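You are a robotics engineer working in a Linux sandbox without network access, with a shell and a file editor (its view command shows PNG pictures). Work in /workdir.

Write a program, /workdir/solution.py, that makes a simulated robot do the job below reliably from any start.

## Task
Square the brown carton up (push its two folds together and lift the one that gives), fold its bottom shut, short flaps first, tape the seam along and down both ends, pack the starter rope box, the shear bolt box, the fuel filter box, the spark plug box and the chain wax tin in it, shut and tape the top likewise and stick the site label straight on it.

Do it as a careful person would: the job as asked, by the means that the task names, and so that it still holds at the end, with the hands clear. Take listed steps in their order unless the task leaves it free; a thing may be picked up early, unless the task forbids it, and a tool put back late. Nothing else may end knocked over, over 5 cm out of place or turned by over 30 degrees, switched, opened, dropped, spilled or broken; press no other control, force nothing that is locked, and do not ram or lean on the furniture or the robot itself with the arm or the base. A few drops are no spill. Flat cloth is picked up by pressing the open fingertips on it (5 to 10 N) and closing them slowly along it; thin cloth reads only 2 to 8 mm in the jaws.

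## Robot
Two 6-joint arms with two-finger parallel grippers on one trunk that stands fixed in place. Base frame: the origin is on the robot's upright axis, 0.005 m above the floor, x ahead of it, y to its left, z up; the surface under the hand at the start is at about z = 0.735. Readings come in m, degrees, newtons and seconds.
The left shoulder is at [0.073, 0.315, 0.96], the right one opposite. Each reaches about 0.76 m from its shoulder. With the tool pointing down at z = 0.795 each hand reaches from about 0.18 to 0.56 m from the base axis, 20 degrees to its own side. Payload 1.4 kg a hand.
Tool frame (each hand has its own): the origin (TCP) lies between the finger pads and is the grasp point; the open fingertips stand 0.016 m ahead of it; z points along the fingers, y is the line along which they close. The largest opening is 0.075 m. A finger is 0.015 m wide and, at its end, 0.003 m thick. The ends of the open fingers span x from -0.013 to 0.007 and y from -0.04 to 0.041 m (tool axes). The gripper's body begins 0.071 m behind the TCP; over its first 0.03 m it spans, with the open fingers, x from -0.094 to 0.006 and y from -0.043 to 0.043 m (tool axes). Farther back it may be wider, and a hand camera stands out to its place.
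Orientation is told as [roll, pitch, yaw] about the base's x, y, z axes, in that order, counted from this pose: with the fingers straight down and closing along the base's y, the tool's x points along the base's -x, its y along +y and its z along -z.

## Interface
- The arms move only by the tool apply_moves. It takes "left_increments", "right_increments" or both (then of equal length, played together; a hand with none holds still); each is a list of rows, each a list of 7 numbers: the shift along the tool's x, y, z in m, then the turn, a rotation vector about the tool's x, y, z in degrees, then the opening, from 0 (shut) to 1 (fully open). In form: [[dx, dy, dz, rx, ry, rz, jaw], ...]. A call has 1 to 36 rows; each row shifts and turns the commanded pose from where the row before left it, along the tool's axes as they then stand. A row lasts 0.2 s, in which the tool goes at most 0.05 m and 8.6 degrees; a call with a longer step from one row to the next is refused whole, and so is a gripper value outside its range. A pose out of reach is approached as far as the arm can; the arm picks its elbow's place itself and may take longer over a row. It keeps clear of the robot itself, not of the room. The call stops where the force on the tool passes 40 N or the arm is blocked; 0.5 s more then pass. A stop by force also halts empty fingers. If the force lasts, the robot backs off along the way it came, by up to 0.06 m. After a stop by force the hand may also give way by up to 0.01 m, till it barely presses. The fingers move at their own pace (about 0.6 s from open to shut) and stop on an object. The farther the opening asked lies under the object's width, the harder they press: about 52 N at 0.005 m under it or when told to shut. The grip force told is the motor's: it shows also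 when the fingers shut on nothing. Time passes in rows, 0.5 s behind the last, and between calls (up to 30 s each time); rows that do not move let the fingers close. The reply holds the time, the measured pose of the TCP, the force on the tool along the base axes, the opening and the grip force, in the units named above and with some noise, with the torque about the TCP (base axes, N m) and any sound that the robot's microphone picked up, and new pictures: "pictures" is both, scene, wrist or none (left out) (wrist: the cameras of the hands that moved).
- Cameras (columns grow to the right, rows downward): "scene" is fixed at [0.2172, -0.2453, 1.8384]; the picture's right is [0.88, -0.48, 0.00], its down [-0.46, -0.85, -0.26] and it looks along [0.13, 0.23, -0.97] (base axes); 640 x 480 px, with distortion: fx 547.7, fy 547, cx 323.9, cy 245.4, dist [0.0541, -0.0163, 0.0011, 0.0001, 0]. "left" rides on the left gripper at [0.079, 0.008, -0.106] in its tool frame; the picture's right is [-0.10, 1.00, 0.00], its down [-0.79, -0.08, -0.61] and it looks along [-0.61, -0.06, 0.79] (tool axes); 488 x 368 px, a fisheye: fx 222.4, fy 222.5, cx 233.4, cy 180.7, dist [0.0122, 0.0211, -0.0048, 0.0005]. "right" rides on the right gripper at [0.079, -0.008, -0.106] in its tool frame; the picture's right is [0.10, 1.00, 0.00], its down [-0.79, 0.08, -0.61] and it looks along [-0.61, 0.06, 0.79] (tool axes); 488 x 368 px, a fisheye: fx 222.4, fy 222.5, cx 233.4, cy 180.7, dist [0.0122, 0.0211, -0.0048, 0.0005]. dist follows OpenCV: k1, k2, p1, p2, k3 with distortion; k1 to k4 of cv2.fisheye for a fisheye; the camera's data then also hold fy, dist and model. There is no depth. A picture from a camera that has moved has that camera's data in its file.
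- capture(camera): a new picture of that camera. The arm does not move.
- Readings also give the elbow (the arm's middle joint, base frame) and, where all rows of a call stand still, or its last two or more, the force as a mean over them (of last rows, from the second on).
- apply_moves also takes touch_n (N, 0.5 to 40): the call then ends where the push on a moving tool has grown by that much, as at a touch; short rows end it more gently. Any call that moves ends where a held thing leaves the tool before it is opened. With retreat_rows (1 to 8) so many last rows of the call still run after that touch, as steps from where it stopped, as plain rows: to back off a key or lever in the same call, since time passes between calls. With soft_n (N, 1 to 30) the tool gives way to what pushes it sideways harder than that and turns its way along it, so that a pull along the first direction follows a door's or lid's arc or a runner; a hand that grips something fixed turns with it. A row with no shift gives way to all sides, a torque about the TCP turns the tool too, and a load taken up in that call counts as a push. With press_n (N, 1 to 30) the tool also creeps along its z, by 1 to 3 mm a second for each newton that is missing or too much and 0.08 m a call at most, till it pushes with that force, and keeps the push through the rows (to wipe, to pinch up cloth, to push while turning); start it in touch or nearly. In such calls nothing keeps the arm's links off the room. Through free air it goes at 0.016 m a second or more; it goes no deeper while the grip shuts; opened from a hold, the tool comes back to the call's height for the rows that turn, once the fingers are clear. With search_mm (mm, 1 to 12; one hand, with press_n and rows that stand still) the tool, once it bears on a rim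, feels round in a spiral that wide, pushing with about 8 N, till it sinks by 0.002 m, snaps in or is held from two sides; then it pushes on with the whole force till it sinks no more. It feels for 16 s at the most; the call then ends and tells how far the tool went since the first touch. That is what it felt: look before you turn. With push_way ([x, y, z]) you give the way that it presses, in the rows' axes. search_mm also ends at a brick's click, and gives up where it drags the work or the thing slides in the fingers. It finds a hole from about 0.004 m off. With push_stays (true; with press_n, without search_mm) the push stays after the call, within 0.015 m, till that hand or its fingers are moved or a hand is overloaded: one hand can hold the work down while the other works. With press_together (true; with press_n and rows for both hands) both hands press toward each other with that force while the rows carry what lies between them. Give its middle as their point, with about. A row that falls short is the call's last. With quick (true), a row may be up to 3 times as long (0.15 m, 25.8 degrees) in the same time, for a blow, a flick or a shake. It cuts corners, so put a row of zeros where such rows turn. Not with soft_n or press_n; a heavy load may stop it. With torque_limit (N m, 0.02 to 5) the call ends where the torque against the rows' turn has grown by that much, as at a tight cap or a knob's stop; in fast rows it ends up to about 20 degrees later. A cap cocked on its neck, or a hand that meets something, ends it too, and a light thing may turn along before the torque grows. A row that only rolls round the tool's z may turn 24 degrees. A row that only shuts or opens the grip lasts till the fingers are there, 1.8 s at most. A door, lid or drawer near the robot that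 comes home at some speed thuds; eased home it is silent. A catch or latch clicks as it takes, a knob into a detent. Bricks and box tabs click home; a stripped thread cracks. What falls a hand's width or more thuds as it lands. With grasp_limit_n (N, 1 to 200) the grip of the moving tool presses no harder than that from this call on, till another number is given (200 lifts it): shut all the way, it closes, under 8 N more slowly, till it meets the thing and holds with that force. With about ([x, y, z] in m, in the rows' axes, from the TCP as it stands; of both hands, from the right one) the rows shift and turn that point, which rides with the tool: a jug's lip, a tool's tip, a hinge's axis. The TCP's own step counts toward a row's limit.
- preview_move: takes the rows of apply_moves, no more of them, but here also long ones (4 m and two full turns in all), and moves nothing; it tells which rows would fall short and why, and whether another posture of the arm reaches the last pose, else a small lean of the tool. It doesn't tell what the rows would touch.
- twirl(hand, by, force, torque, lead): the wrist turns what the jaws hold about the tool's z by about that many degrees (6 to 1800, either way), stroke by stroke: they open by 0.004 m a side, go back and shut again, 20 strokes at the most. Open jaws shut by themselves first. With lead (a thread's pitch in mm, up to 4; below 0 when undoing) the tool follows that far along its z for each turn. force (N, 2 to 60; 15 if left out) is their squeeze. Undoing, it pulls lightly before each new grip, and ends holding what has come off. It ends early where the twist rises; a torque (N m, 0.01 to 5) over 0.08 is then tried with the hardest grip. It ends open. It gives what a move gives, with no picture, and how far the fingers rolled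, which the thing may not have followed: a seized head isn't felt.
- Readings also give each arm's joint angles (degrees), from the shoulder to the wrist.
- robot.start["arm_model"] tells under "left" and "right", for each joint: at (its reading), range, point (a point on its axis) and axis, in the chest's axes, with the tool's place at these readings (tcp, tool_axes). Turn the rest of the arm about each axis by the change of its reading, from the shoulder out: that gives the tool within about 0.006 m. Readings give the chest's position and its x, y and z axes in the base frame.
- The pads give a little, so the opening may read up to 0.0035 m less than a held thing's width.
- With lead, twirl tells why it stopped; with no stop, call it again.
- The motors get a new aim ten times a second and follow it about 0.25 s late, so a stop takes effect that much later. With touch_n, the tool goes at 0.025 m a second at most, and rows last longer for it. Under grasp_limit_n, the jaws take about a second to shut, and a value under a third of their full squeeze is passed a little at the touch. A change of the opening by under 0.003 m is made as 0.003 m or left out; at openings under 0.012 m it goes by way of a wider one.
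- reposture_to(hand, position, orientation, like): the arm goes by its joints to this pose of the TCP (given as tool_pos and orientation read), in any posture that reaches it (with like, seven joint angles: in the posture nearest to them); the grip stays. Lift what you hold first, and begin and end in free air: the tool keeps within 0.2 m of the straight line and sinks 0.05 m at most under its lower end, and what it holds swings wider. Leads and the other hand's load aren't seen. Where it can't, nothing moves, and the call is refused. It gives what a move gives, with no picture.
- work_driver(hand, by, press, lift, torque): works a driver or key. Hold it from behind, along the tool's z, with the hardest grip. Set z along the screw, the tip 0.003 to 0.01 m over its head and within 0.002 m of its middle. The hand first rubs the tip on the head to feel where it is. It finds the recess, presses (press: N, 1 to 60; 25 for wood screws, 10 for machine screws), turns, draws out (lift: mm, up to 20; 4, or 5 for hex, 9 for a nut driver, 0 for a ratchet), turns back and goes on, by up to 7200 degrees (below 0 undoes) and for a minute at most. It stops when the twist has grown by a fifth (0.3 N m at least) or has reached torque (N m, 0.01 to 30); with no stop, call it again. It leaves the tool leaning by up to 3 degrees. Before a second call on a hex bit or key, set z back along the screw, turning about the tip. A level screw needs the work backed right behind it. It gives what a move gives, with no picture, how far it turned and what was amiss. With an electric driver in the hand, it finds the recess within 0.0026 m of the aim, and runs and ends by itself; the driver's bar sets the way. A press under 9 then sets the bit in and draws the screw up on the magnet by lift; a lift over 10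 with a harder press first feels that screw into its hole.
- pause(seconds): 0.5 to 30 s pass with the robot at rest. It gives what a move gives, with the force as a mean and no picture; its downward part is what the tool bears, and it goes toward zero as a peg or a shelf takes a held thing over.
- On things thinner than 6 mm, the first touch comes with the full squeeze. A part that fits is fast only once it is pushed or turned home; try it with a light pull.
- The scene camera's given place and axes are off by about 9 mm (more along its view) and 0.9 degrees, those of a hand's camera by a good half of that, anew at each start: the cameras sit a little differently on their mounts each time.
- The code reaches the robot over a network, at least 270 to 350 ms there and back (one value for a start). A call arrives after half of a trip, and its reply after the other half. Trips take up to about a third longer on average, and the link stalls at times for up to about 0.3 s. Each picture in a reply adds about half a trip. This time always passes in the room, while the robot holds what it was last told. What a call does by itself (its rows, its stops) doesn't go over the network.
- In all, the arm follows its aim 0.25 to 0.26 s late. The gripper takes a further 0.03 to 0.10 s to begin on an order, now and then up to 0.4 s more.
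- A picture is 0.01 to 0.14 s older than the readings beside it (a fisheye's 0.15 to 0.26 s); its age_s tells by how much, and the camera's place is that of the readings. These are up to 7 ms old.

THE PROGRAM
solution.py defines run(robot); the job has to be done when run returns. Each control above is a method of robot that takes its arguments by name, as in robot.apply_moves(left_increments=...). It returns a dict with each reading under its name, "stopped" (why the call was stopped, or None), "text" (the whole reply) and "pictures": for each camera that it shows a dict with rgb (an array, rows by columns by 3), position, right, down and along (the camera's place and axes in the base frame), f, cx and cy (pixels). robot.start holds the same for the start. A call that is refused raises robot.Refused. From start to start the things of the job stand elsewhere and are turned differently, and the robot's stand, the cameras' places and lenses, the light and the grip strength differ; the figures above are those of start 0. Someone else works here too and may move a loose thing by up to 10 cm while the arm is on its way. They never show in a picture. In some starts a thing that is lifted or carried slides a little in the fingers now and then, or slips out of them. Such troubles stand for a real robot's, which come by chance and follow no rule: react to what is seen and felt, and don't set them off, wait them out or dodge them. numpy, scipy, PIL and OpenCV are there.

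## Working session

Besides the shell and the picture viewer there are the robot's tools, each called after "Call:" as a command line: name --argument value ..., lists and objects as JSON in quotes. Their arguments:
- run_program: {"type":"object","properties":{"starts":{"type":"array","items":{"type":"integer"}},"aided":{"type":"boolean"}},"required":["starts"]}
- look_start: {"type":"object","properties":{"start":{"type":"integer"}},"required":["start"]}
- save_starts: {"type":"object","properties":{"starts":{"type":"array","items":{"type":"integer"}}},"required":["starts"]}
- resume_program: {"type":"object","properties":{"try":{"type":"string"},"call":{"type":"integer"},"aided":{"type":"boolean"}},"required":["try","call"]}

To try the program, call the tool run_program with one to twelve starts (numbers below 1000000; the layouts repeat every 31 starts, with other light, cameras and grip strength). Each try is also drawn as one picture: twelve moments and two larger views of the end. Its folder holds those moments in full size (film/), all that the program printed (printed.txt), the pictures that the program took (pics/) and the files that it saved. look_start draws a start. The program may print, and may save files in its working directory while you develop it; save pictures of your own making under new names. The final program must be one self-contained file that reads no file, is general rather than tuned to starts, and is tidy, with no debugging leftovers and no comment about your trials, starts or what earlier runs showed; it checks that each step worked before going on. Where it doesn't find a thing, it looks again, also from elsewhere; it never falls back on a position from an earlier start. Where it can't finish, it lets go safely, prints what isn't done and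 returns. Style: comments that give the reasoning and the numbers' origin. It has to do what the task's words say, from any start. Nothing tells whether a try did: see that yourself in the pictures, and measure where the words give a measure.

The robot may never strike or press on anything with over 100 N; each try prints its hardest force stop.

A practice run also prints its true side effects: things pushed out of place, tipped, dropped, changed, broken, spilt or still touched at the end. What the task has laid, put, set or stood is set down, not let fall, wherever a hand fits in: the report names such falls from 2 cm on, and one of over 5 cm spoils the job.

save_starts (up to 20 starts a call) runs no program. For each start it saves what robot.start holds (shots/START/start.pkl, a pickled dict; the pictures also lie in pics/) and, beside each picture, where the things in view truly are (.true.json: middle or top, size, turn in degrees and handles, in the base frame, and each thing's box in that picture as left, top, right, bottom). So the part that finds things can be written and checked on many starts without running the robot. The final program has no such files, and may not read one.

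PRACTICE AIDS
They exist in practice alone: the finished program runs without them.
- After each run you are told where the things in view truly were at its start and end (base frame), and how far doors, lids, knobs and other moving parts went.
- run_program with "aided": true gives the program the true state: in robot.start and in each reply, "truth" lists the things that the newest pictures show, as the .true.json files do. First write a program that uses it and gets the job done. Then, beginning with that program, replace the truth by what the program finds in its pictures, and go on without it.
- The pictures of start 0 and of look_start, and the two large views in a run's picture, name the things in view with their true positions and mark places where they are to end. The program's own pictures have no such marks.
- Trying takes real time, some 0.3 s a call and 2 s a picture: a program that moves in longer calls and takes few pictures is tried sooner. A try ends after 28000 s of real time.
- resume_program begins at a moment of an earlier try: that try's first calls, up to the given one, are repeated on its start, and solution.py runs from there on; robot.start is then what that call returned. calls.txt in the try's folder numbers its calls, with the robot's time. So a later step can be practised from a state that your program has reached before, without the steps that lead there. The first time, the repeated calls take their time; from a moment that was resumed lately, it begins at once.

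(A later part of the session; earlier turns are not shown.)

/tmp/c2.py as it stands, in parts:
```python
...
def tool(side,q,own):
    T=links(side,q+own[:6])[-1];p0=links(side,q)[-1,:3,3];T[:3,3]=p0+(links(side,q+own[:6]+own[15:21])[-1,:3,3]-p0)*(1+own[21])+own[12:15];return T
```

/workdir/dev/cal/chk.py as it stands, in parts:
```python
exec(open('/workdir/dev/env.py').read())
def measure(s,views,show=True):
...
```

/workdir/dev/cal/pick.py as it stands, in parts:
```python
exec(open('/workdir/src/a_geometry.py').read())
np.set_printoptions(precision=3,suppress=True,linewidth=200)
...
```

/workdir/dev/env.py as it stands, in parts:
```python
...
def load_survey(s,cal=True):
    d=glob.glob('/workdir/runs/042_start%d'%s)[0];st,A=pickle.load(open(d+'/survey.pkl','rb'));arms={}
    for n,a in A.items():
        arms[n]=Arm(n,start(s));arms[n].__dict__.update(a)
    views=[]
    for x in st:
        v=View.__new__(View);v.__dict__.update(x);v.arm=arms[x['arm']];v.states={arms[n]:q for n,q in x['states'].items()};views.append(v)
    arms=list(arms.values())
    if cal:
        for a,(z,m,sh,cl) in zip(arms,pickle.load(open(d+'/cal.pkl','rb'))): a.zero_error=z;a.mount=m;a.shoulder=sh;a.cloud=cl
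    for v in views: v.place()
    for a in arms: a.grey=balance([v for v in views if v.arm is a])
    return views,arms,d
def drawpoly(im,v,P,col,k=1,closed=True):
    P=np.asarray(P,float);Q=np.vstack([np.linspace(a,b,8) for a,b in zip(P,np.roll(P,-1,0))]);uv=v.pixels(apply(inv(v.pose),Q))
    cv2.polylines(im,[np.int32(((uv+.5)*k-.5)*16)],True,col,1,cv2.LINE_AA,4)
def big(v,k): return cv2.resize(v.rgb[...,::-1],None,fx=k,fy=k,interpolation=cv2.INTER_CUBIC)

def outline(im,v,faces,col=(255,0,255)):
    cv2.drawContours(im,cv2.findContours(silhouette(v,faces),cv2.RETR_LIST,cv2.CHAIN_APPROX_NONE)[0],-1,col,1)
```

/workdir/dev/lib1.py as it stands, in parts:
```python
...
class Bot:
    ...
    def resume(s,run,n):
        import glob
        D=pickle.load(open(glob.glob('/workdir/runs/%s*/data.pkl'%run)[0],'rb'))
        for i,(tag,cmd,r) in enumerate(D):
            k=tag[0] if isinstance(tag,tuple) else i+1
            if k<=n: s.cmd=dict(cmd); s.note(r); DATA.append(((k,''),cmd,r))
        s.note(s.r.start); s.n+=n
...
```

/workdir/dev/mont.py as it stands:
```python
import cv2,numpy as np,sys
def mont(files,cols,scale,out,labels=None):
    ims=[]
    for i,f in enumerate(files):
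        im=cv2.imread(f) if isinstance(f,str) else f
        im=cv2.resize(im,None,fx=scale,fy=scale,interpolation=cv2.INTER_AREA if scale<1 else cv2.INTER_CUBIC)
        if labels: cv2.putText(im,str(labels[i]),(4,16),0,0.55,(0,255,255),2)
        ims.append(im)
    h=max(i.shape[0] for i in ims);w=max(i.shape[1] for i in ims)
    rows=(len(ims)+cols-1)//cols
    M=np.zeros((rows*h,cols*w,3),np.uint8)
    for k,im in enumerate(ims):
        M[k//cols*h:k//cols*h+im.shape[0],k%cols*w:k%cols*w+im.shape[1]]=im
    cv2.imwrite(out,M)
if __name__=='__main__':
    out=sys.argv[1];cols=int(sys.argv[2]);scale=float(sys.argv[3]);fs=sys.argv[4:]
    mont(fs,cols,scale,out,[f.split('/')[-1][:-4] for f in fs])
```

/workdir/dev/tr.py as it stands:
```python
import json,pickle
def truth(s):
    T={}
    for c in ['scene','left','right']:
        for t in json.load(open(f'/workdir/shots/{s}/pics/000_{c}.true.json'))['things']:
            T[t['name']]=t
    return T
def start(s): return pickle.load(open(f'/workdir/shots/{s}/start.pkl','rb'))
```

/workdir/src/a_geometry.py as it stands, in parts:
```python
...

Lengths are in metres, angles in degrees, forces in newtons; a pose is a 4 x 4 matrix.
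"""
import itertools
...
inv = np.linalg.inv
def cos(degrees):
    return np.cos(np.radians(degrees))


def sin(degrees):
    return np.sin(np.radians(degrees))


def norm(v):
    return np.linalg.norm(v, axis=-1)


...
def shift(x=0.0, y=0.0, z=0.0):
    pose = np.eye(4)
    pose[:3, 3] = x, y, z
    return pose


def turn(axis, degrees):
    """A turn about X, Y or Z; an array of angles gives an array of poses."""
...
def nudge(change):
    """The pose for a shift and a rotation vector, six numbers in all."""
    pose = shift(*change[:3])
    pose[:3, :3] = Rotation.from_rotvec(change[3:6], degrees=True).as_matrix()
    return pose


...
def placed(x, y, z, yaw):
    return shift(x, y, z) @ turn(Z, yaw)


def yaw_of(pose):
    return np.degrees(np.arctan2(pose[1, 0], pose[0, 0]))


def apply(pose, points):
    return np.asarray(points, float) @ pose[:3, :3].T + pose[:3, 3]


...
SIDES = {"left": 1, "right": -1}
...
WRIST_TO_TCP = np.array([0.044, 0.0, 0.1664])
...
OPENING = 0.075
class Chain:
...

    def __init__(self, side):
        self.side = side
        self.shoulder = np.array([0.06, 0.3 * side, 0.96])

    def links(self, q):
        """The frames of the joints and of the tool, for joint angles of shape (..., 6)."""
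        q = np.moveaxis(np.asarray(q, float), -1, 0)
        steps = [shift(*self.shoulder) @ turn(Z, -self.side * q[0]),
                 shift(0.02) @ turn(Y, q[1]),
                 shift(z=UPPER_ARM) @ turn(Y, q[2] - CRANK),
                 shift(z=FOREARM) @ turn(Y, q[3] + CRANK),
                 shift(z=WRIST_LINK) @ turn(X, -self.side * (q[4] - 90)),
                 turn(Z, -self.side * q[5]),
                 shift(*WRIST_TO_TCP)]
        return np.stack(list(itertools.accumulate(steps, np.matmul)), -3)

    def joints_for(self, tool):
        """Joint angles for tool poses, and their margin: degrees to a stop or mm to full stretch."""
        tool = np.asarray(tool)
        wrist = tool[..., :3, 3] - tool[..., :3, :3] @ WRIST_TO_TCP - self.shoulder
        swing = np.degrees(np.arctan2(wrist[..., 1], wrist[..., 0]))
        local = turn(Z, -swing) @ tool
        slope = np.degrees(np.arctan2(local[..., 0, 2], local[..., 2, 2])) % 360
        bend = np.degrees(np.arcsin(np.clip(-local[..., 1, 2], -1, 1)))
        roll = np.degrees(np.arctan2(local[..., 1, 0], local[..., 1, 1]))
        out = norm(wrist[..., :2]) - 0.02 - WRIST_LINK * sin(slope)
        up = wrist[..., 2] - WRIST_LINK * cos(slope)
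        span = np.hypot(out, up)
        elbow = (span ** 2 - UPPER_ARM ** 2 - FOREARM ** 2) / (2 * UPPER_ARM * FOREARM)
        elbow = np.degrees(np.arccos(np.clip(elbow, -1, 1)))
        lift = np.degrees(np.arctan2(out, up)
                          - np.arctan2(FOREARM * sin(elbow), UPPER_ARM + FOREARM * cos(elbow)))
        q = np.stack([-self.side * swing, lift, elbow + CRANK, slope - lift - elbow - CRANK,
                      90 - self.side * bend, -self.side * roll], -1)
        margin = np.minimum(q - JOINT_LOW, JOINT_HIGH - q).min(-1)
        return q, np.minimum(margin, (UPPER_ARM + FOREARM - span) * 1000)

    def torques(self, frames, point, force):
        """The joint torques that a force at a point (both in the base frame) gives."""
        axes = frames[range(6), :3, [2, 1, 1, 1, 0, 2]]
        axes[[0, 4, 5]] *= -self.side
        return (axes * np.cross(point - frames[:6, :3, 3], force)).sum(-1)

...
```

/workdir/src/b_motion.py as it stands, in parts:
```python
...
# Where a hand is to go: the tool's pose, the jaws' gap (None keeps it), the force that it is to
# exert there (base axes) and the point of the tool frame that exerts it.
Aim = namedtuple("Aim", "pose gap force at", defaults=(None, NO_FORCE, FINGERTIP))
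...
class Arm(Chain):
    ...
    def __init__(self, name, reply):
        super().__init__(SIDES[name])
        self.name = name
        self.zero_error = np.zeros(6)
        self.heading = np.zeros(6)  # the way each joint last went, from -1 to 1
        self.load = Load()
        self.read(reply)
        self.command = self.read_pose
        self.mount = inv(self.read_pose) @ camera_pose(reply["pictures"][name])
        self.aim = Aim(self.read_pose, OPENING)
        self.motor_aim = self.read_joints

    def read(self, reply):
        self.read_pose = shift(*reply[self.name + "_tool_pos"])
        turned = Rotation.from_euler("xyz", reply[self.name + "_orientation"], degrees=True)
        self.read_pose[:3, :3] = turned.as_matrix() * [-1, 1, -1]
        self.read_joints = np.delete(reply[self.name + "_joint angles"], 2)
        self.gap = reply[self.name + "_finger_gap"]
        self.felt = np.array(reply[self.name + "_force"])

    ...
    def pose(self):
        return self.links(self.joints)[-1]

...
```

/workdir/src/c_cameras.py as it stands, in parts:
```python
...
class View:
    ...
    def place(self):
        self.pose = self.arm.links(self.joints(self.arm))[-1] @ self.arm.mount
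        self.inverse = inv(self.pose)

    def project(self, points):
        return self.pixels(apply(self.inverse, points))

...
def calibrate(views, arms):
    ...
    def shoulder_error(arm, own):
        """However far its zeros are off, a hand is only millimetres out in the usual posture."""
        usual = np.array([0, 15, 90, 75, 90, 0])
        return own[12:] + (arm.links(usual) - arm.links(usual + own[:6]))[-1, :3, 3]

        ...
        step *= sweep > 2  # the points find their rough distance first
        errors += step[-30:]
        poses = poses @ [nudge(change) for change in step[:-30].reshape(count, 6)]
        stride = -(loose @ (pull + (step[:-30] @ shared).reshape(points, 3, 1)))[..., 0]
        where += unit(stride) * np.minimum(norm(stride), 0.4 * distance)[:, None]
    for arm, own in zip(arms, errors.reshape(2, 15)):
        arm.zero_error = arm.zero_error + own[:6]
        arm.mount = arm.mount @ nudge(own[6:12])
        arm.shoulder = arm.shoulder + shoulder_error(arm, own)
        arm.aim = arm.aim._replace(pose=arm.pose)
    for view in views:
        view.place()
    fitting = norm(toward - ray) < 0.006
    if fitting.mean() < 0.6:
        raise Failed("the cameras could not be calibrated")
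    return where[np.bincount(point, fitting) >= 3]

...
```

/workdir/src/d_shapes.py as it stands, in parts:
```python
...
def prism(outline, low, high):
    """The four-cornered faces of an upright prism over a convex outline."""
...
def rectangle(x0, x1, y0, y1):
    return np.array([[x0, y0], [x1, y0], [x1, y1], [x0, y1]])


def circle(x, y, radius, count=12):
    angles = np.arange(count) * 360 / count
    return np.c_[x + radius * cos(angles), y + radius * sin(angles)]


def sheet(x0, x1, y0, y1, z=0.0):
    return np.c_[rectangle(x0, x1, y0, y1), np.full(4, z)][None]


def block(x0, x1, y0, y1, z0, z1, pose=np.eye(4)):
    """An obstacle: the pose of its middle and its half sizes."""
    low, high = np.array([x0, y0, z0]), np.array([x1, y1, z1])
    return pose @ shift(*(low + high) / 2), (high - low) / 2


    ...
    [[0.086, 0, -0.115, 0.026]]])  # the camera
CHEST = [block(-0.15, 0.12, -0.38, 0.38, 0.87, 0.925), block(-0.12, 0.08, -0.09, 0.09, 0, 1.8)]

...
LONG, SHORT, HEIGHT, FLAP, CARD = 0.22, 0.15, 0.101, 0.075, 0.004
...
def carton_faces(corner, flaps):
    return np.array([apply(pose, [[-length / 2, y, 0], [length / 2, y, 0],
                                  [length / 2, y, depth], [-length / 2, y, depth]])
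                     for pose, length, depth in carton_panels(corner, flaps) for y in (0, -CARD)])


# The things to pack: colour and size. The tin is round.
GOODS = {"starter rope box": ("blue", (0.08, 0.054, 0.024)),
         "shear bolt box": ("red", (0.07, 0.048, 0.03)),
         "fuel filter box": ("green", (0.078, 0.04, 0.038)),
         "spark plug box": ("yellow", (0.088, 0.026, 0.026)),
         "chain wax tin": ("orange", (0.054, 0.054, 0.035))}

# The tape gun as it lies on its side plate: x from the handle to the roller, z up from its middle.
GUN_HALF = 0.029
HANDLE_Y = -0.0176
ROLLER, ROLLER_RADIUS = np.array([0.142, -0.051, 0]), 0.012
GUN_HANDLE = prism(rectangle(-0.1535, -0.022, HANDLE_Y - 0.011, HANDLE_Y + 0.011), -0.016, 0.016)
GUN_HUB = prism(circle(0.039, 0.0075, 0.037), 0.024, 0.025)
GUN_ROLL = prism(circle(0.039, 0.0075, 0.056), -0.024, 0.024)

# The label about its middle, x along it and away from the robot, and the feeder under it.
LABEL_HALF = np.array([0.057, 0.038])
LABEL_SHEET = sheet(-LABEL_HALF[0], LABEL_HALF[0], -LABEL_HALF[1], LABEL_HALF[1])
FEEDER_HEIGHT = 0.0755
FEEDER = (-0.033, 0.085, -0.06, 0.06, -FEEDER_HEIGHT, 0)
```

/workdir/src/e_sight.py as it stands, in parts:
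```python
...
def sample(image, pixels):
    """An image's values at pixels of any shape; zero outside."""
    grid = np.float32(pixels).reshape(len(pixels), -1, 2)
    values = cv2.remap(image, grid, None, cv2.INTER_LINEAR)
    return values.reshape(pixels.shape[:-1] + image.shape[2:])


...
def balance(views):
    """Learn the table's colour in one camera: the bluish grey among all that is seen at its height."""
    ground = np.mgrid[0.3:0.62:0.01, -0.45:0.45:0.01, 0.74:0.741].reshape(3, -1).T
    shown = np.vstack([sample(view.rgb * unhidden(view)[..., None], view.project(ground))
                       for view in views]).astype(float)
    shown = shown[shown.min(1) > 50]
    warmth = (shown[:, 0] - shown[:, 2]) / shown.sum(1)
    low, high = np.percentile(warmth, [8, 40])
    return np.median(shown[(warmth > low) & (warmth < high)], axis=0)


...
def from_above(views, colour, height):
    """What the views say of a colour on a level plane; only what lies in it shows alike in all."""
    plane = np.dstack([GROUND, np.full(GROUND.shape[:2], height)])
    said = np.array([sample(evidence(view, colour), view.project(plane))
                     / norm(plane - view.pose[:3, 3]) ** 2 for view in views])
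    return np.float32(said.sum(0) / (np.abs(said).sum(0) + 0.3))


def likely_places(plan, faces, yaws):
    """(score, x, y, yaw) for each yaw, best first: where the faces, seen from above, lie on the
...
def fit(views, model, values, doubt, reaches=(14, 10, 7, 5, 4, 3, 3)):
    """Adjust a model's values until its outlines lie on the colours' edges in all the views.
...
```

View /workdir/v/lay0.png

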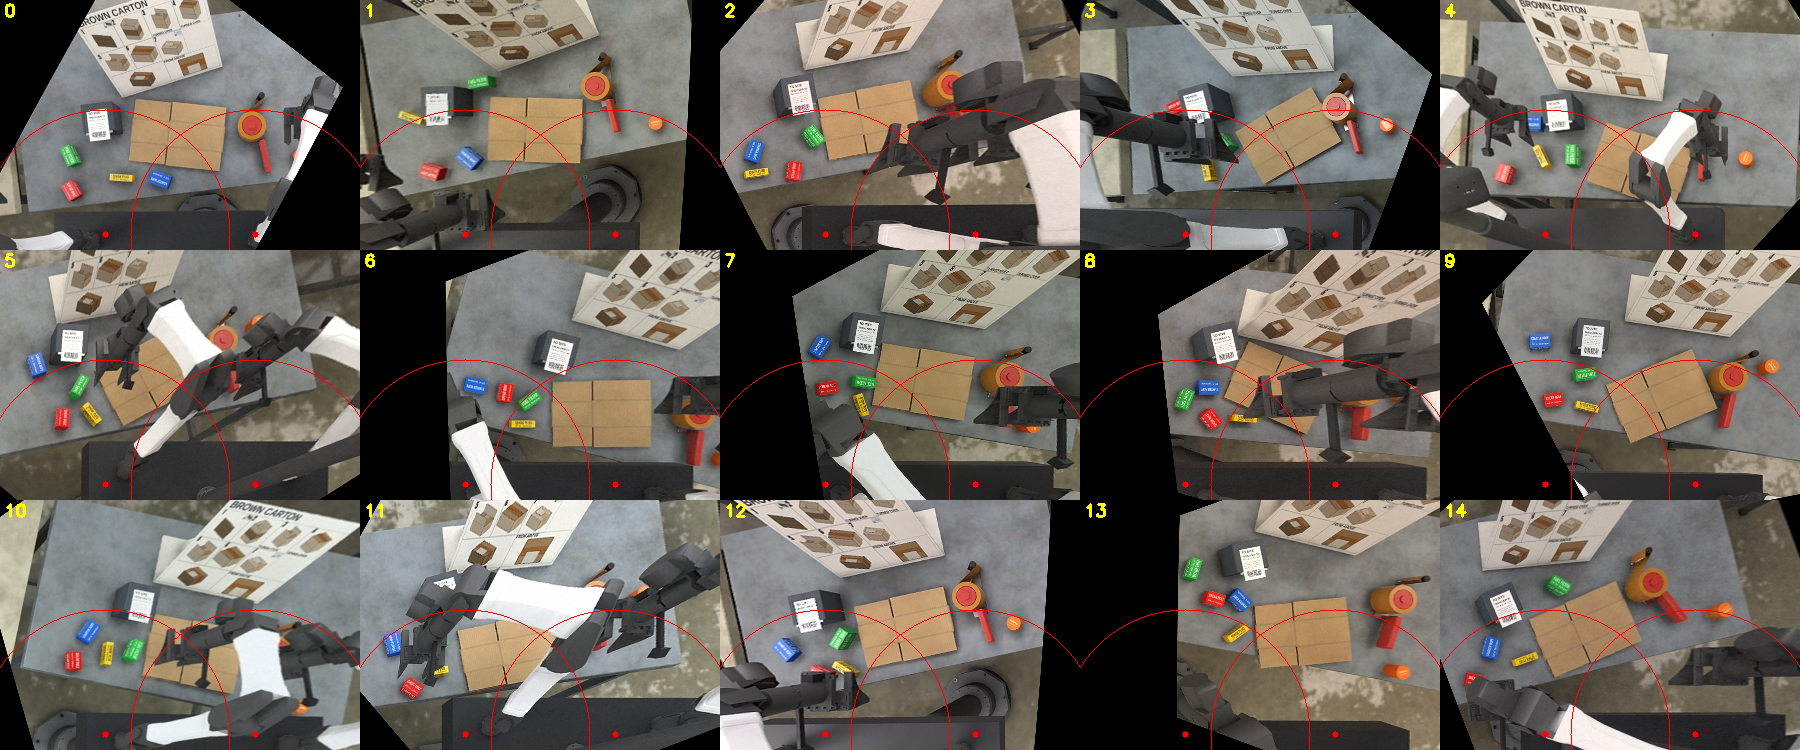

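View /workdir/v/lay1.png

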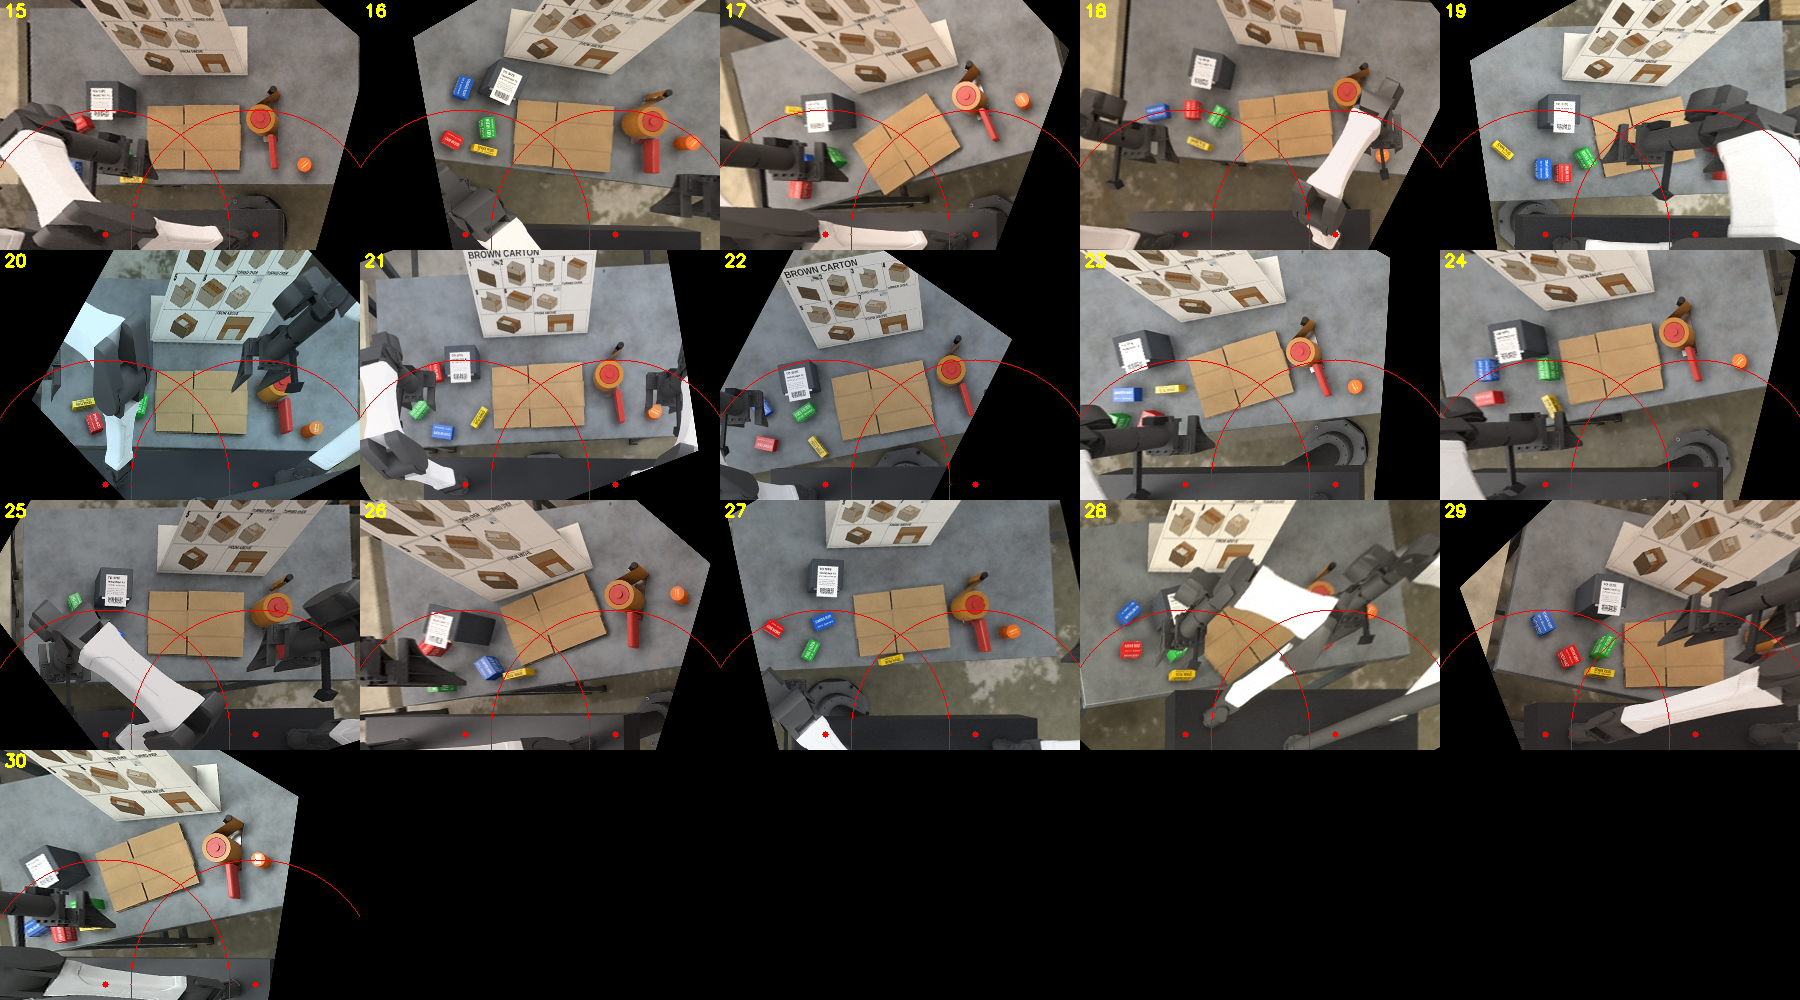

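```bash
cd /workdir; python3 - <<'E'
import re
def sub(f,a,b,n=1):
    s=open(f).read(); assert a in s,(f,a); open(f,'w').write(s.replace(a,b) if n==0 else s.replace(a,b,n))
A,B,C,D,E=['src/'+x for x in('a_geometry.py','b_motion.py','c_cameras.py','d_shapes.py','e_sight.py')]
sub(A,'''Lengths are in metres, angles in degrees, forces in newtons; a pose is a 4 x 4 matrix.
''','''Lengths are in metres, angles in degrees, forces in newtons; a pose is a 4 x 4 matrix. Places are
told in the table frame: the base frame, raised so that the table's top is at z = 0.
''')
sub(A,'''    def __init__(self, side):
        self.side = side
        self.shoulder = np.array([0.06, 0.3 * side, 0.96])''','''    def __init__(self, side, table_height=0.0):
        self.side = side
        self.shoulder = shift(0.06, 0.3 * side, 0.96 - table_height)''')
sub(A,'shift(*self.shoulder) @ turn','self.shoulder @ turn')
sub(A,'''tool = np.asarray(tool)
        wrist = tool[..., :3, 3] - tool[..., :3, :3] @ WRIST_TO_TCP - self.shoulder''','''tool = inv(self.shoulder) @ tool
        wrist = tool[..., :3, 3] - tool[..., :3, :3] @ WRIST_TO_TCP''')
sub(A,' (both in the base frame)','')
sub(B,'super().__init__(SIDES[name])','super().__init__(SIDES[name], 0.74)  # good to a centimetre; the survey measures it')
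sub(B,'''        self.aim = Aim(self.read_pose, OPENING)''','''        self.aim = Aim(self.links(self.read_joints)[-1], OPENING)
        self.grey = None  # the table's colour in this hand's camera''')
sub(B,'exert there (base axes) and','exert there and')
sub(C,'arm.shoulder = arm.shoulder + shoulder_error(arm, own)','arm.shoulder = shift(*shoulder_error(arm, own)) @ arm.shoulder')
sub(D,'0.87, 0.925), block(-0.12, 0.08, -0.09, 0.09, 0, 1.8)]','0.125, 0.19), block(-0.12, 0.08, -0.09, 0.09, -0.7, 1)]')
sub(E,'0.74:0.741','0:1')
sub('dev/env.py',"arms[n].__dict__.update(a)","arms[n].__dict__.update({k:x for k,x in a.items() if k!='shoulder'})")
sub('dev/env.py',"a.shoulder=sh;a.cloud=cl","a.shoulder=shift(*sh-.74*Z);a.cloud=cl-.74*Z")
open('dev/sub.py','w').write('''import glob
def sub(f,a,b,n=1):
    f=f if '/' in f or '.' in f else glob.glob('/workdir/src/%s_*.py'%f)[0]
    s=open(f).read(); assert a in s,(f,a); assert n!=1 or s.count(a)==1,('many',f,a); open(f,'w').write(s.replace(a,b))
''')
E
python3 - <<'E'
exec(open('/workdir/dev/env.py').read())
T=truth(2)
for n,t in T.items():
    if 'carton' not in n or 'inside' in n or 'front wall' in n: print({k:v for k,v in t.items() if k not in('box',)})
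ims=[]
for s in (2,6,14,20,24,29):
    views,arms,d=load_survey(s);T=truth(s);z0=T['site label']['centre'][2]-.0755-.74
    F=sheet(-.35,.35,-.65,.65)
    t0=time.time();sc,x,y,yaw=likely_places(from_above(views,'table',0),F,range(-24,25,3))[0]
    f=fit(views,lambda v:{'table':apply(nudge(v),sheet(-v[6],v[6],-v[7],v[7]))},[x,y,0,0,0,yaw,.35,.65],[.05,.05,.01,1,1,3,.01,.01],(25,20,14,10,7,5,4,3,3))
    print(s,'%.2f %.3f %.3f %d'%(sc,x,y,yaw),f.values,'%.2f %d'%(f.match,f.shown),'z0 %.4f'%z0,'%.1fs'%(time.time()-t0))
    if s in(2,29):
        for i in(4,10,15): v=views[i];im=big(v,1);outline(im,v,apply(nudge(f.values),sheet(-f.values[6],f.values[6],-f.values[7],f.values[7])));ims.append(im[::-1,::-1].copy())
mont(ims,3,1,'/workdir/v/a.png')
E
```

```text
{'name': 'starter rope box', 'centre': [0.385, 0.595, 0.748], 'size': [0.08, 0.054, 0.024], 'yaw': 160.0, 'tilt': 0, 'foot_top_z': [0.736, 0.76]}
{'name': 'brown carton inside', 'top': [0.448, 0.205, 0.815], 'size': [0.208, 0.138], 'yaw': -80.0}
{'name': 'shear bolt box', 'centre': [0.306, 0.441, 0.751], 'size': [0.07, 0.048, 0.03], 'yaw': -8.0, 'tilt': 0, 'foot_top_z': [0.736, 0.766]}
{'name': 'fuel filter box', 'centre': [0.44, 0.369, 0.755], 'size': [0.078, 0.04, 0.038], 'yaw': -143.0, 'tilt': 0, 'foot_top_z': [0.736, 0.774]}
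{'name': 'spark plug box', 'centre': [0.3, 0.588, 0.749], 'size': [0.088, 0.026, 0.026], 'yaw': -82.0, 'tilt': 0, 'foot_top_z': [0.736, 0.762]}
{'name': 'chain wax tin', 'centre': [0.453, -0.314, 0.754], 'size': [0.054, 0.054, 0.035], 'yaw': 81.0, 'tilt': 0, 'foot_top_z': [0.736, 0.771]}
{'name': 'site label', 'centre': [0.558, 0.443, 0.812], 'size': [0.076, 0.114, 0.0], 'yaw': -80.0, 'tilt': 0, 'foot_top_z': [0.811, 0.812]}
{'name': 'red tape gun', 'centre': [0.581, -0.146, 0.765], 'size': [0.307, 0.125, 0.058], 'yaw': 16.0, 'tilt': 0, 'foot_top_z': [0.736, 0.794], 'handles': [[0.496, -0.188, 0.765]]}
2 0.44 0.615 0.150 9 [ 0.664  0.17  -0.018 -0.072  0.985 10.585  0.353  0.651] 0.76 3865 z0 -0.0035 0.4s
6 0.44 0.515 -0.255 -12 [  0.517  -0.269  -0.004  -0.222   1.087 -14.882   0.351   0.653] 0.71 3856 z0 0.0055 0.3s
14 0.42 0.635 0.190 12 [ 0.654  0.198 -0.    -0.042  0.801 13.682  0.349  0.649] 0.84 3749 z0 0.0055 0.3s
20 0.62 0.560 -0.090 0 [ 0.568 -0.094 -0.012 -0.032  0.688 -1.004  0.351  0.65 ] 0.76 3776 z0 -0.0045 0.3s
24 0.39 0.685 0.035 9 [ 0.703  0.035  0.     0.3    0.736 10.617  0.348  0.648] 0.74 3685 z0 0.0085 0.3s
29 0.47 0.525 -0.205 -12 [  0.53   -0.2    -0.     -0.221   0.753 -11.372   0.35    0.649] 0.73 3689 z0 0.0075 0.3s
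```

View /workdir/v/a.png

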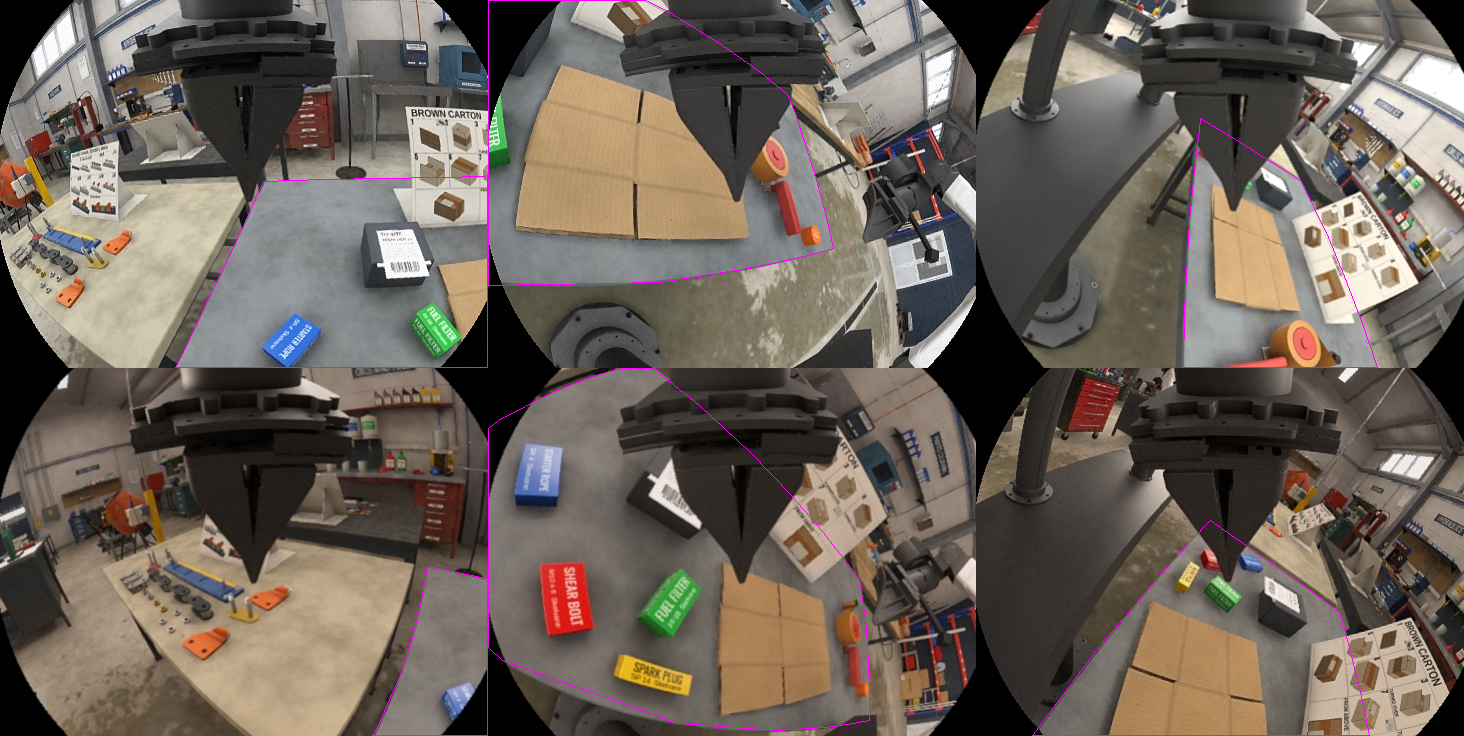

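```bash
cd /workdir; cat >> src/d_shapes.py <<'E'

TABLE_HALF = np.array([0.35, 0.65])
TABLE_TOP = sheet(-TABLE_HALF[0], TABLE_HALF[0], -TABLE_HALF[1], TABLE_HALF[1])
E
cat > /tmp/t.py <<'E'
exec(open('/workdir/dev/env.py').read())
def level(views,arms):
    sc,x,y,yaw=likely_places(from_above(views,'table',0),TABLE_TOP,range(-24,25,3))[0]
    f=fit(views,lambda v:{'table':apply(nudge(v),TABLE_TOP)},[x,y,0,0,0,yaw],[.05,.05,.01,1,1,3],(25,20,14,10,7,5,4,3,3))
    table=placed(*f.values[:2],0,f.values[5]);ch=table@inv(nudge(f.values))
    for a in arms:a.shoulder=ch@a.shoulder
    for v in views:v.place()
    return table,ch
ims=[]
for s in (2,6,14,20,24,29):
    views,arms,d=load_survey(s);T=truth(s);table,ch=level(views,arms)
    P=apply(inv(table)@ch,arms[0].cloud);P=P[(np.abs(P[:,:2])<TABLE_HALF).all(1)&(P[:,2]>-.03)&(P[:,2]<.35)]
    im=np.zeros((350+175,650,3),np.uint8)
    for p in P: cv2.circle(im,(int((.65-p[1])*500),int((.35-p[0])*500)),1,(255,255,255) if p[2]>.09 else (0,0,255),-1);cv2.circle(im,(int((.35+p[0])*500),int(510-p[2]*500)),1,(0,255,0),-1)
    ims.append(im)
    Q=P[P[:,2]>.09];m=np.median(Q,0)
    def model(v): return {'white':apply(table@placed(v[0],v[1],0,v[2])@turn(Y,-v[3]),sheet(0,v[4],-v[5],v[5]))}
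    f=fit(views,model,[m[0]-m[2]*.5,m[1],0,62,.3,.21],[.05,.05,10,5,.02,.02],(30,25,20,14,10,7,5,4,3,3))
    print(s,len(Q),m,f.values,'%.2f %d'%(f.match,f.shown),' z near',np.median(P[np.abs(P[:,2])<.008,2]))
    out=[]
    for n,(col,(a,b,c)) in list(GOODS.items())+[('site label',('white',(.076,.114,.0002)))]:
        F=prism(circle(0,0,a/2) if 'tin' in n else rectangle(-a/2,a/2,-b/2,b/2),0,c);t=T[n];x0=[*t['centre'][:2],.0755*(col=='white'),t['yaw']]
        f=fit(views,lambda x:{col:apply(placed(*x),F)},x0,[.03,.03,.03,20]);out.append(((f.values-x0)[:3]*1e3).round(1))
    print('   ',*out)
mont(ims,3,.8,'/workdir/v/a.png')
E
python3 /tmp/t.py
```

```text
2 172 [0.181 0.006 0.176] [ 0.092 -0.001 -0.234 62.256  0.3    0.211] 0.82 4422  z near 0.00236849560912562
    [-8.1 -0.8  3.2] [-7.1 -0.   3.3] [-5.9  0.4  1.4] [-7.6 -1.7  3.9] [-3.7  0.3  4. ] [-6.8 -0.  -0.2]
6 171 [0.219 0.054 0.169] [ 0.131  0.003 -0.559 62.06   0.302  0.212] 0.78 3926  z near 0.00494454283400723
    [-6.3  0.8  5.8] [-6.2  1.4  4.7] [-6.6  0.1  2.3] [-5.9  0.3  3.1] [-3.6  0.1  3.4] [-6.8  0.7  2. ]
14 145 [0.203 0.082 0.168] [ 0.119  0.121 -8.692 63.28   0.297  0.211] 0.77 3598  z near 0.003997383702258328
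    [-1.5  0.7  2.9] [-2.1  0.9  2.8] [-4.   0.3  1. ] [-2.   1.3  1.1] [-7.7  0.7  2.9] [-3.6  0.1  0.9]
20 180 [0.179 0.049 0.175] [ 0.089  0.    -0.073 62.477  0.301  0.21 ] 0.77 5339  z near 0.0037756262425475257
    [-5.9  0.9  4.4] [-4.7 -0.5  2.7] [-4.6  0.5  2.5] [-4.7  0.3  3.1] [-0.5 -0.7  3.2] [-5.6  1.   1.9]
24 195 [0.178 0.029 0.168] [ 0.094  0.001 -0.294 63.336  0.298  0.21 ] 0.78 4875  z near 0.004907609838442491
    [-9.  -0.7  3.3] [-7.9 -1.2  3. ] [-6.5  0.8  3.3] [-6.3 -1.   3.1] [-3.4  2.3  4.7] [-7.4  0.7  2.3]
29 227 [0.176 0.127 0.174] [  0.079   0.113 -10.221  62.029   0.303   0.211] 0.76 4973  z near 0.004822513930190726
    [-3.7 -0.9  1.5] [-5.8 -0.6  3.6] [-5.7 -2.1  1.6] [-6.1 -1.2  1.9] [-3.3  0.6  5.1] [-6.7 -1.1  1.5]
```

View /workdir/v/a.png

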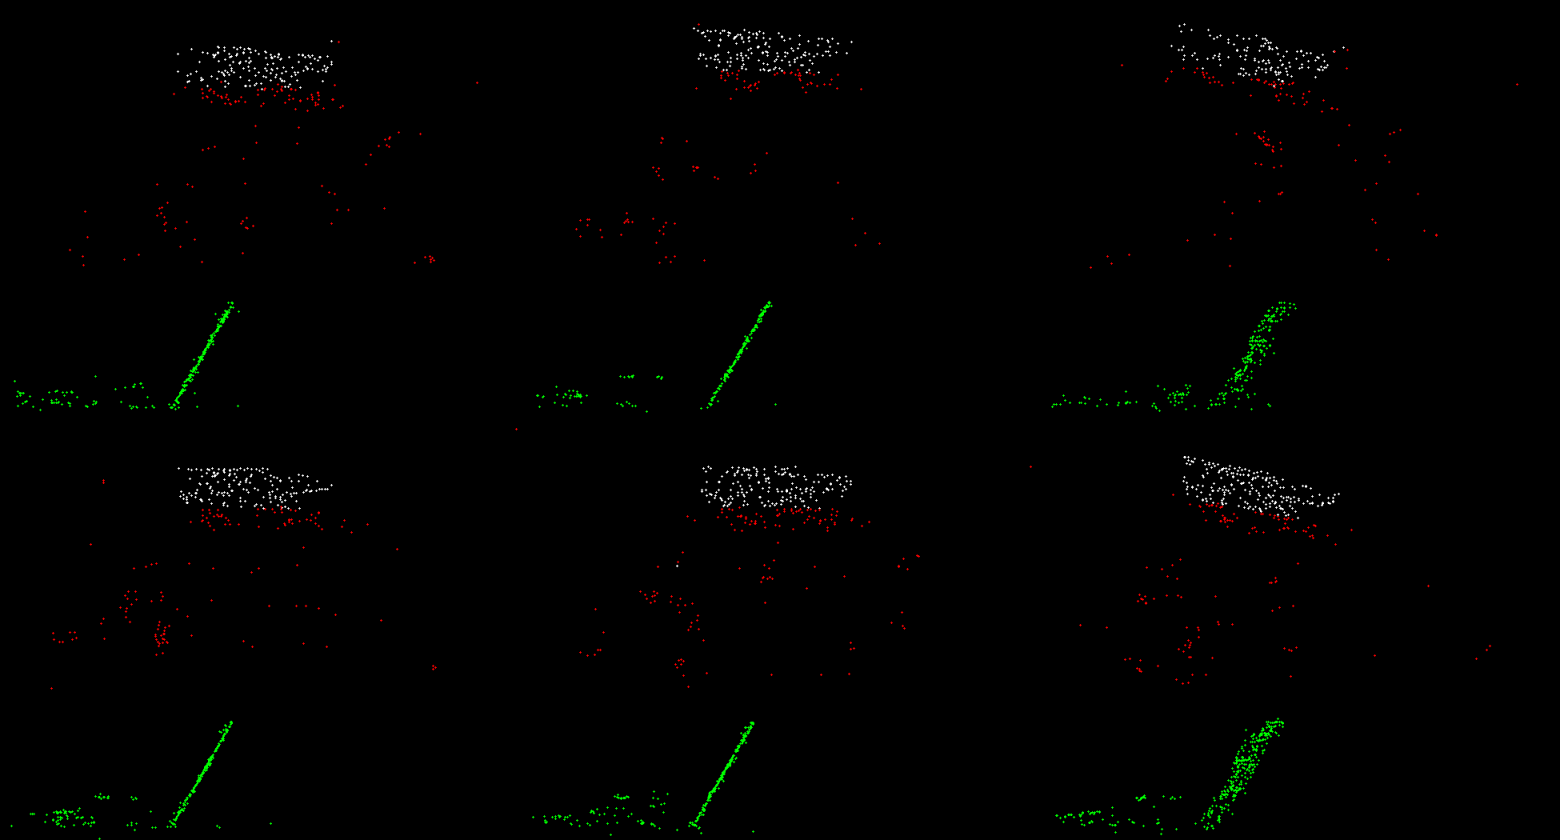

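```bash
cd /workdir; python3 - <<'E'
import sys;sys.path.insert(0,'dev')
from sub import sub
s=open('src/d_shapes.py').read()
s=s[:s.index('# The things to pack')]+'''# The things to pack: colour and size. The tin is round.
GOODS = {"starter rope box": ("blue", (0.08, 0.054, 0.024)),
         "shear bolt box": ("red", (0.07, 0.048, 0.03)),
         "fuel filter box": ("green", (0.078, 0.04, 0.038)),
         "spark plug box": ("yellow", (0.088, 0.026, 0.026)),
         "chain wax tin": ("orange", (0.054, 0.054, 0.035))}

# The tape gun as it lies on its side plate: x from the handle to the roller, z up from its middle.
GUN_HALF = 0.029
HANDLE_Y = -0.0176
ROLLER, ROLLER_RADIUS = np.array([0.142, -0.051, 0]), 0.012
GUN_HANDLE = prism(rectangle(-0.1535, -0.022, HANDLE_Y - 0.011, HANDLE_Y + 0.011), -0.028, 0.028)
GUN_ROLL = prism(circle(0.039, 0.0075, 0.056), -0.024, 0.024)
GUN_BOXES = [(-0.1535, -0.02, HANDLE_Y - 0.011, HANDLE_Y + 0.011, -GUN_HALF, GUN_HALF),
             (-0.016, 0.094, -0.048, 0.0625, -GUN_HALF, GUN_HALF),
             (0.094, 0.154, -0.063, -0.01, -GUN_HALF, GUN_HALF)]

# The label about its middle, x along it and away from the robot, and the feeder under it.
LABEL_HALF = np.array([0.057, 0.038])
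LABEL_SHEET = sheet(-LABEL_HALF[0], LABEL_HALF[0], -LABEL_HALF[1], LABEL_HALF[1])
FEEDER_HEIGHT = 0.0755
FEEDER = (-0.033, 0.085, -0.06, 0.06, -FEEDER_HEIGHT, 0)

# The table's top about its middle; the leaflet, which leans back, about the middle of its foot.
TABLE_HALF = np.array([0.35, 0.65])
TABLE_TOP = sheet(-TABLE_HALF[0], TABLE_HALF[0], -TABLE_HALF[1], TABLE_HALF[1], -0.003)
LEAFLET_SHEET = apply(turn(Y, -62), sheet(0, 0.3, -0.21, 0.21))
LEAFLET_BOXES = [(0.035 * k, 0.2, -0.21, 0.21, 0, 0.067 * (k + 1)) for k in range(4)]
'''
open('src/d_shapes.py','w').write(s)
open('src/f_things.py','w').write('''

# ---------------------------------------------------------------- the things on the table

class Thing:
    """A rigid thing that lies on the table: how it looks, the room it takes, and where it is."""

    def __init__(self, name, colour, faces, boxes, height=0.0, yaws=range(0, 180, 15)):
        self.name, self.colour, self.faces, self.boxes = name, colour, faces, boxes
        self.height = height  # of its frame over the table
        self.yaws = yaws  # the ways it may lie
        self.pose = None

    def blocks(self):
        return [block(*box, self.pose) for box in self.boxes]

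    def fit_at(self, views, x, y, yaw):
        return fit(views, lambda v: {self.colour: apply(placed(*v), self.faces)},
                   [x, y, self.height, yaw], [0.02, 0.02, 0.001, 12 if len(self.yaws) > 1 else 1e-3])

    def take(self, found):
        self.pose = placed(*found.values[:2], self.height, found.values[3])

    def refit(self, views):
        """Correct the pose by views in which the thing should be about where it was."""
        return self.accept(self.fit_at(views, *self.pose[:2, 3], yaw_of(self.pose)))

    def search(self, views, free):
        """Look for the thing on all the free cells of the ground plan."""
        level = self.height + self.faces[..., 2].mean()
        plan = np.where(free, from_above(views, self.colour, level), -1)
        fits = [self.fit_at(views, x, y, yaw)
                for score, x, y, yaw in likely_places(plan, self.faces, self.yaws)[:2] if score > 0.15]
        return bool(fits) and self.accept(max(fits, key=lambda found: found.match))

    def accept(self, found):
        good = found.match > 0.55 and found.shown > 100
        if good:
            self.take(found)
        return good


class Good(Thing):
    """One of the things to pack; its frame is in the middle of its foot."""

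    def __init__(self, name, colour, size):
        self.size = np.array(size)
        self.round = size[0] == size[1]
        box = np.outer(self.size / 2, [-1, 1]).ravel() + np.repeat(self.size * Z / 2, 2)
        outline = circle(0, 0, size[0] / 2) if self.round else rectangle(*box[:4])
        super().__init__(name, colour, prism(outline, *box[4:]), [box])
        if self.round:
            self.yaws = [0]
''')
E
cat > /tmp/t.py <<'E'
exec(open('/workdir/dev/env.py').read())
def level(views,arms):
    sc,x,y,yaw=likely_places(from_above(views,'table',0),TABLE_TOP,range(-24,25,3))[0]
    f=fit(views,lambda v:{'table':apply(nudge(v),TABLE_TOP)},[x,y,0,0,0,yaw],[.05,.05,.01,1,1,3],(25,20,14,10,7,5,4,3,3))
    table=placed(*f.values[:2],0,f.values[5]);ch=table@inv(nudge(f.values))
    for a in arms:a.shoulder=ch@a.shoulder
    for v in views:v.place()
    return table,ch
ims=[]
def crop(v,faces,P,k=3,w=110):
    im=big(v,k)
    for f in faces: drawpoly(im,v,f,(255,0,255),k)
    u=v.project(P)*k;return cv2.getRectSubPix(im,(w*k,w*k),tuple(map(float,u)))[::-1,::-1].copy()
for s in (2,6,14,20,24,29):
    views,arms,d=load_survey(s);T=truth(s);table,ch=level(views,arms)
    t=T['red tape gun'];x0=[*t['centre'][:2],GUN_HALF,t['yaw']]
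    def gm(v): return {'gun':apply(placed(*v[:4]),np.vstack([prism(rectangle(v[4],-.022,HANDLE_Y-.011,HANDLE_Y+.011),v[5],v[6]),prism(circle(0.039,.0075,v[7]),v[8],v[9])]))}
    f=fit(views,gm,x0+[-.1535,-.028,.028,.056,-.024,.024],[.02,.02,1e-4,5]+[.005]*6);print(s,'gun',(f.values[:4]-x0),f.values[4:]*1e3,'%.2f %d'%f[1:3])
    if s in (6,20):
        vs=sorted([v for v in views if sample(v.maps['unhidden'],v.project(f.values[None,:3]))[0]],key=lambda v:norm(v.pose[:3,3]-f.values[:3]))
        for v in vs[:2]: ims.append(crop(v,apply(placed(*f.values[:4]),np.vstack([GUN_HANDLE,prism(circle(*ROLLER[:2],.012,6),-.024,.024)])),f.values[:3],2,190))
    def lying(x,y,yaw,c): return placed(x,y,CARD,yaw)@turn(X,90)@shift(SHORT/2*cos(c),SHORT/2*sin(c))
    F=apply(lying(0,0,0,2),carton_faces(2,[0]*8));sc,x,y,yaw=likely_places(from_above(views,'card',.008),F,range(-135,-40,5))[0];t0=time.time()
    f=fit(views,lambda v:{'card':apply(lying(*v),carton_faces(v[3],[0]*8))},[x,y,yaw,2],[.02,.02,5,2]);print('   carton %.2f'%sc,f.values,'%.2f %d %.1fs'%(*f[1:3],time.time()-t0),[(t['centre'],t['yaw']) for n,t in T.items() if 'front wall' in n])
    if s in (6,20): v=views[10];ims.append(crop(v,apply(lying(*f.values),carton_faces(f.values[3],[0]*8))[1::2],np.r_[f.values[:2],0]-.07*Y,1,380))
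    t=T['site label'];x0=[*t['centre'][:2],FEEDER_HEIGHT,t['yaw']+90];f=fit(views,lambda v:{'white':apply(placed(*v),LABEL_SHEET)},x0,[.02,.02,.001,5])
    if s in (6,20):
        vs=sorted([v for v in views if sample(v.maps['unhidden'],v.project(f.values[None,:3]))[0]],key=lambda v:norm(v.pose[:3,3]-f.values[:3]))
        ims.append(crop(vs[0],apply(placed(*f.values),prism(rectangle(*FEEDER[:4]),*FEEDER[4:])),f.values[:3]-.03*Z,3,126))
mont(ims,4,1,'/workdir/v/a.png')
E
python3 /tmp/t.py
```

```text
2 gun [-0.008  0.001 -0.     1.14 ] [-148.089  -14.937   11.953   53.139  -26.723   22.56 ] 0.80 6776
   carton 0.90 [  0.485   0.213 -80.001   1.24 ] 0.95 8134 0.1s []Traceback (most recent call last):
  File "/tmp/t.py", line 16, in <module>
    t=T['red tape gun'];x0=[*t['centre'][:2],GUN_HALF,t['yaw']]
      ~^^^^^^^^^^^^^^^^
KeyError: 'red tape gun'
```

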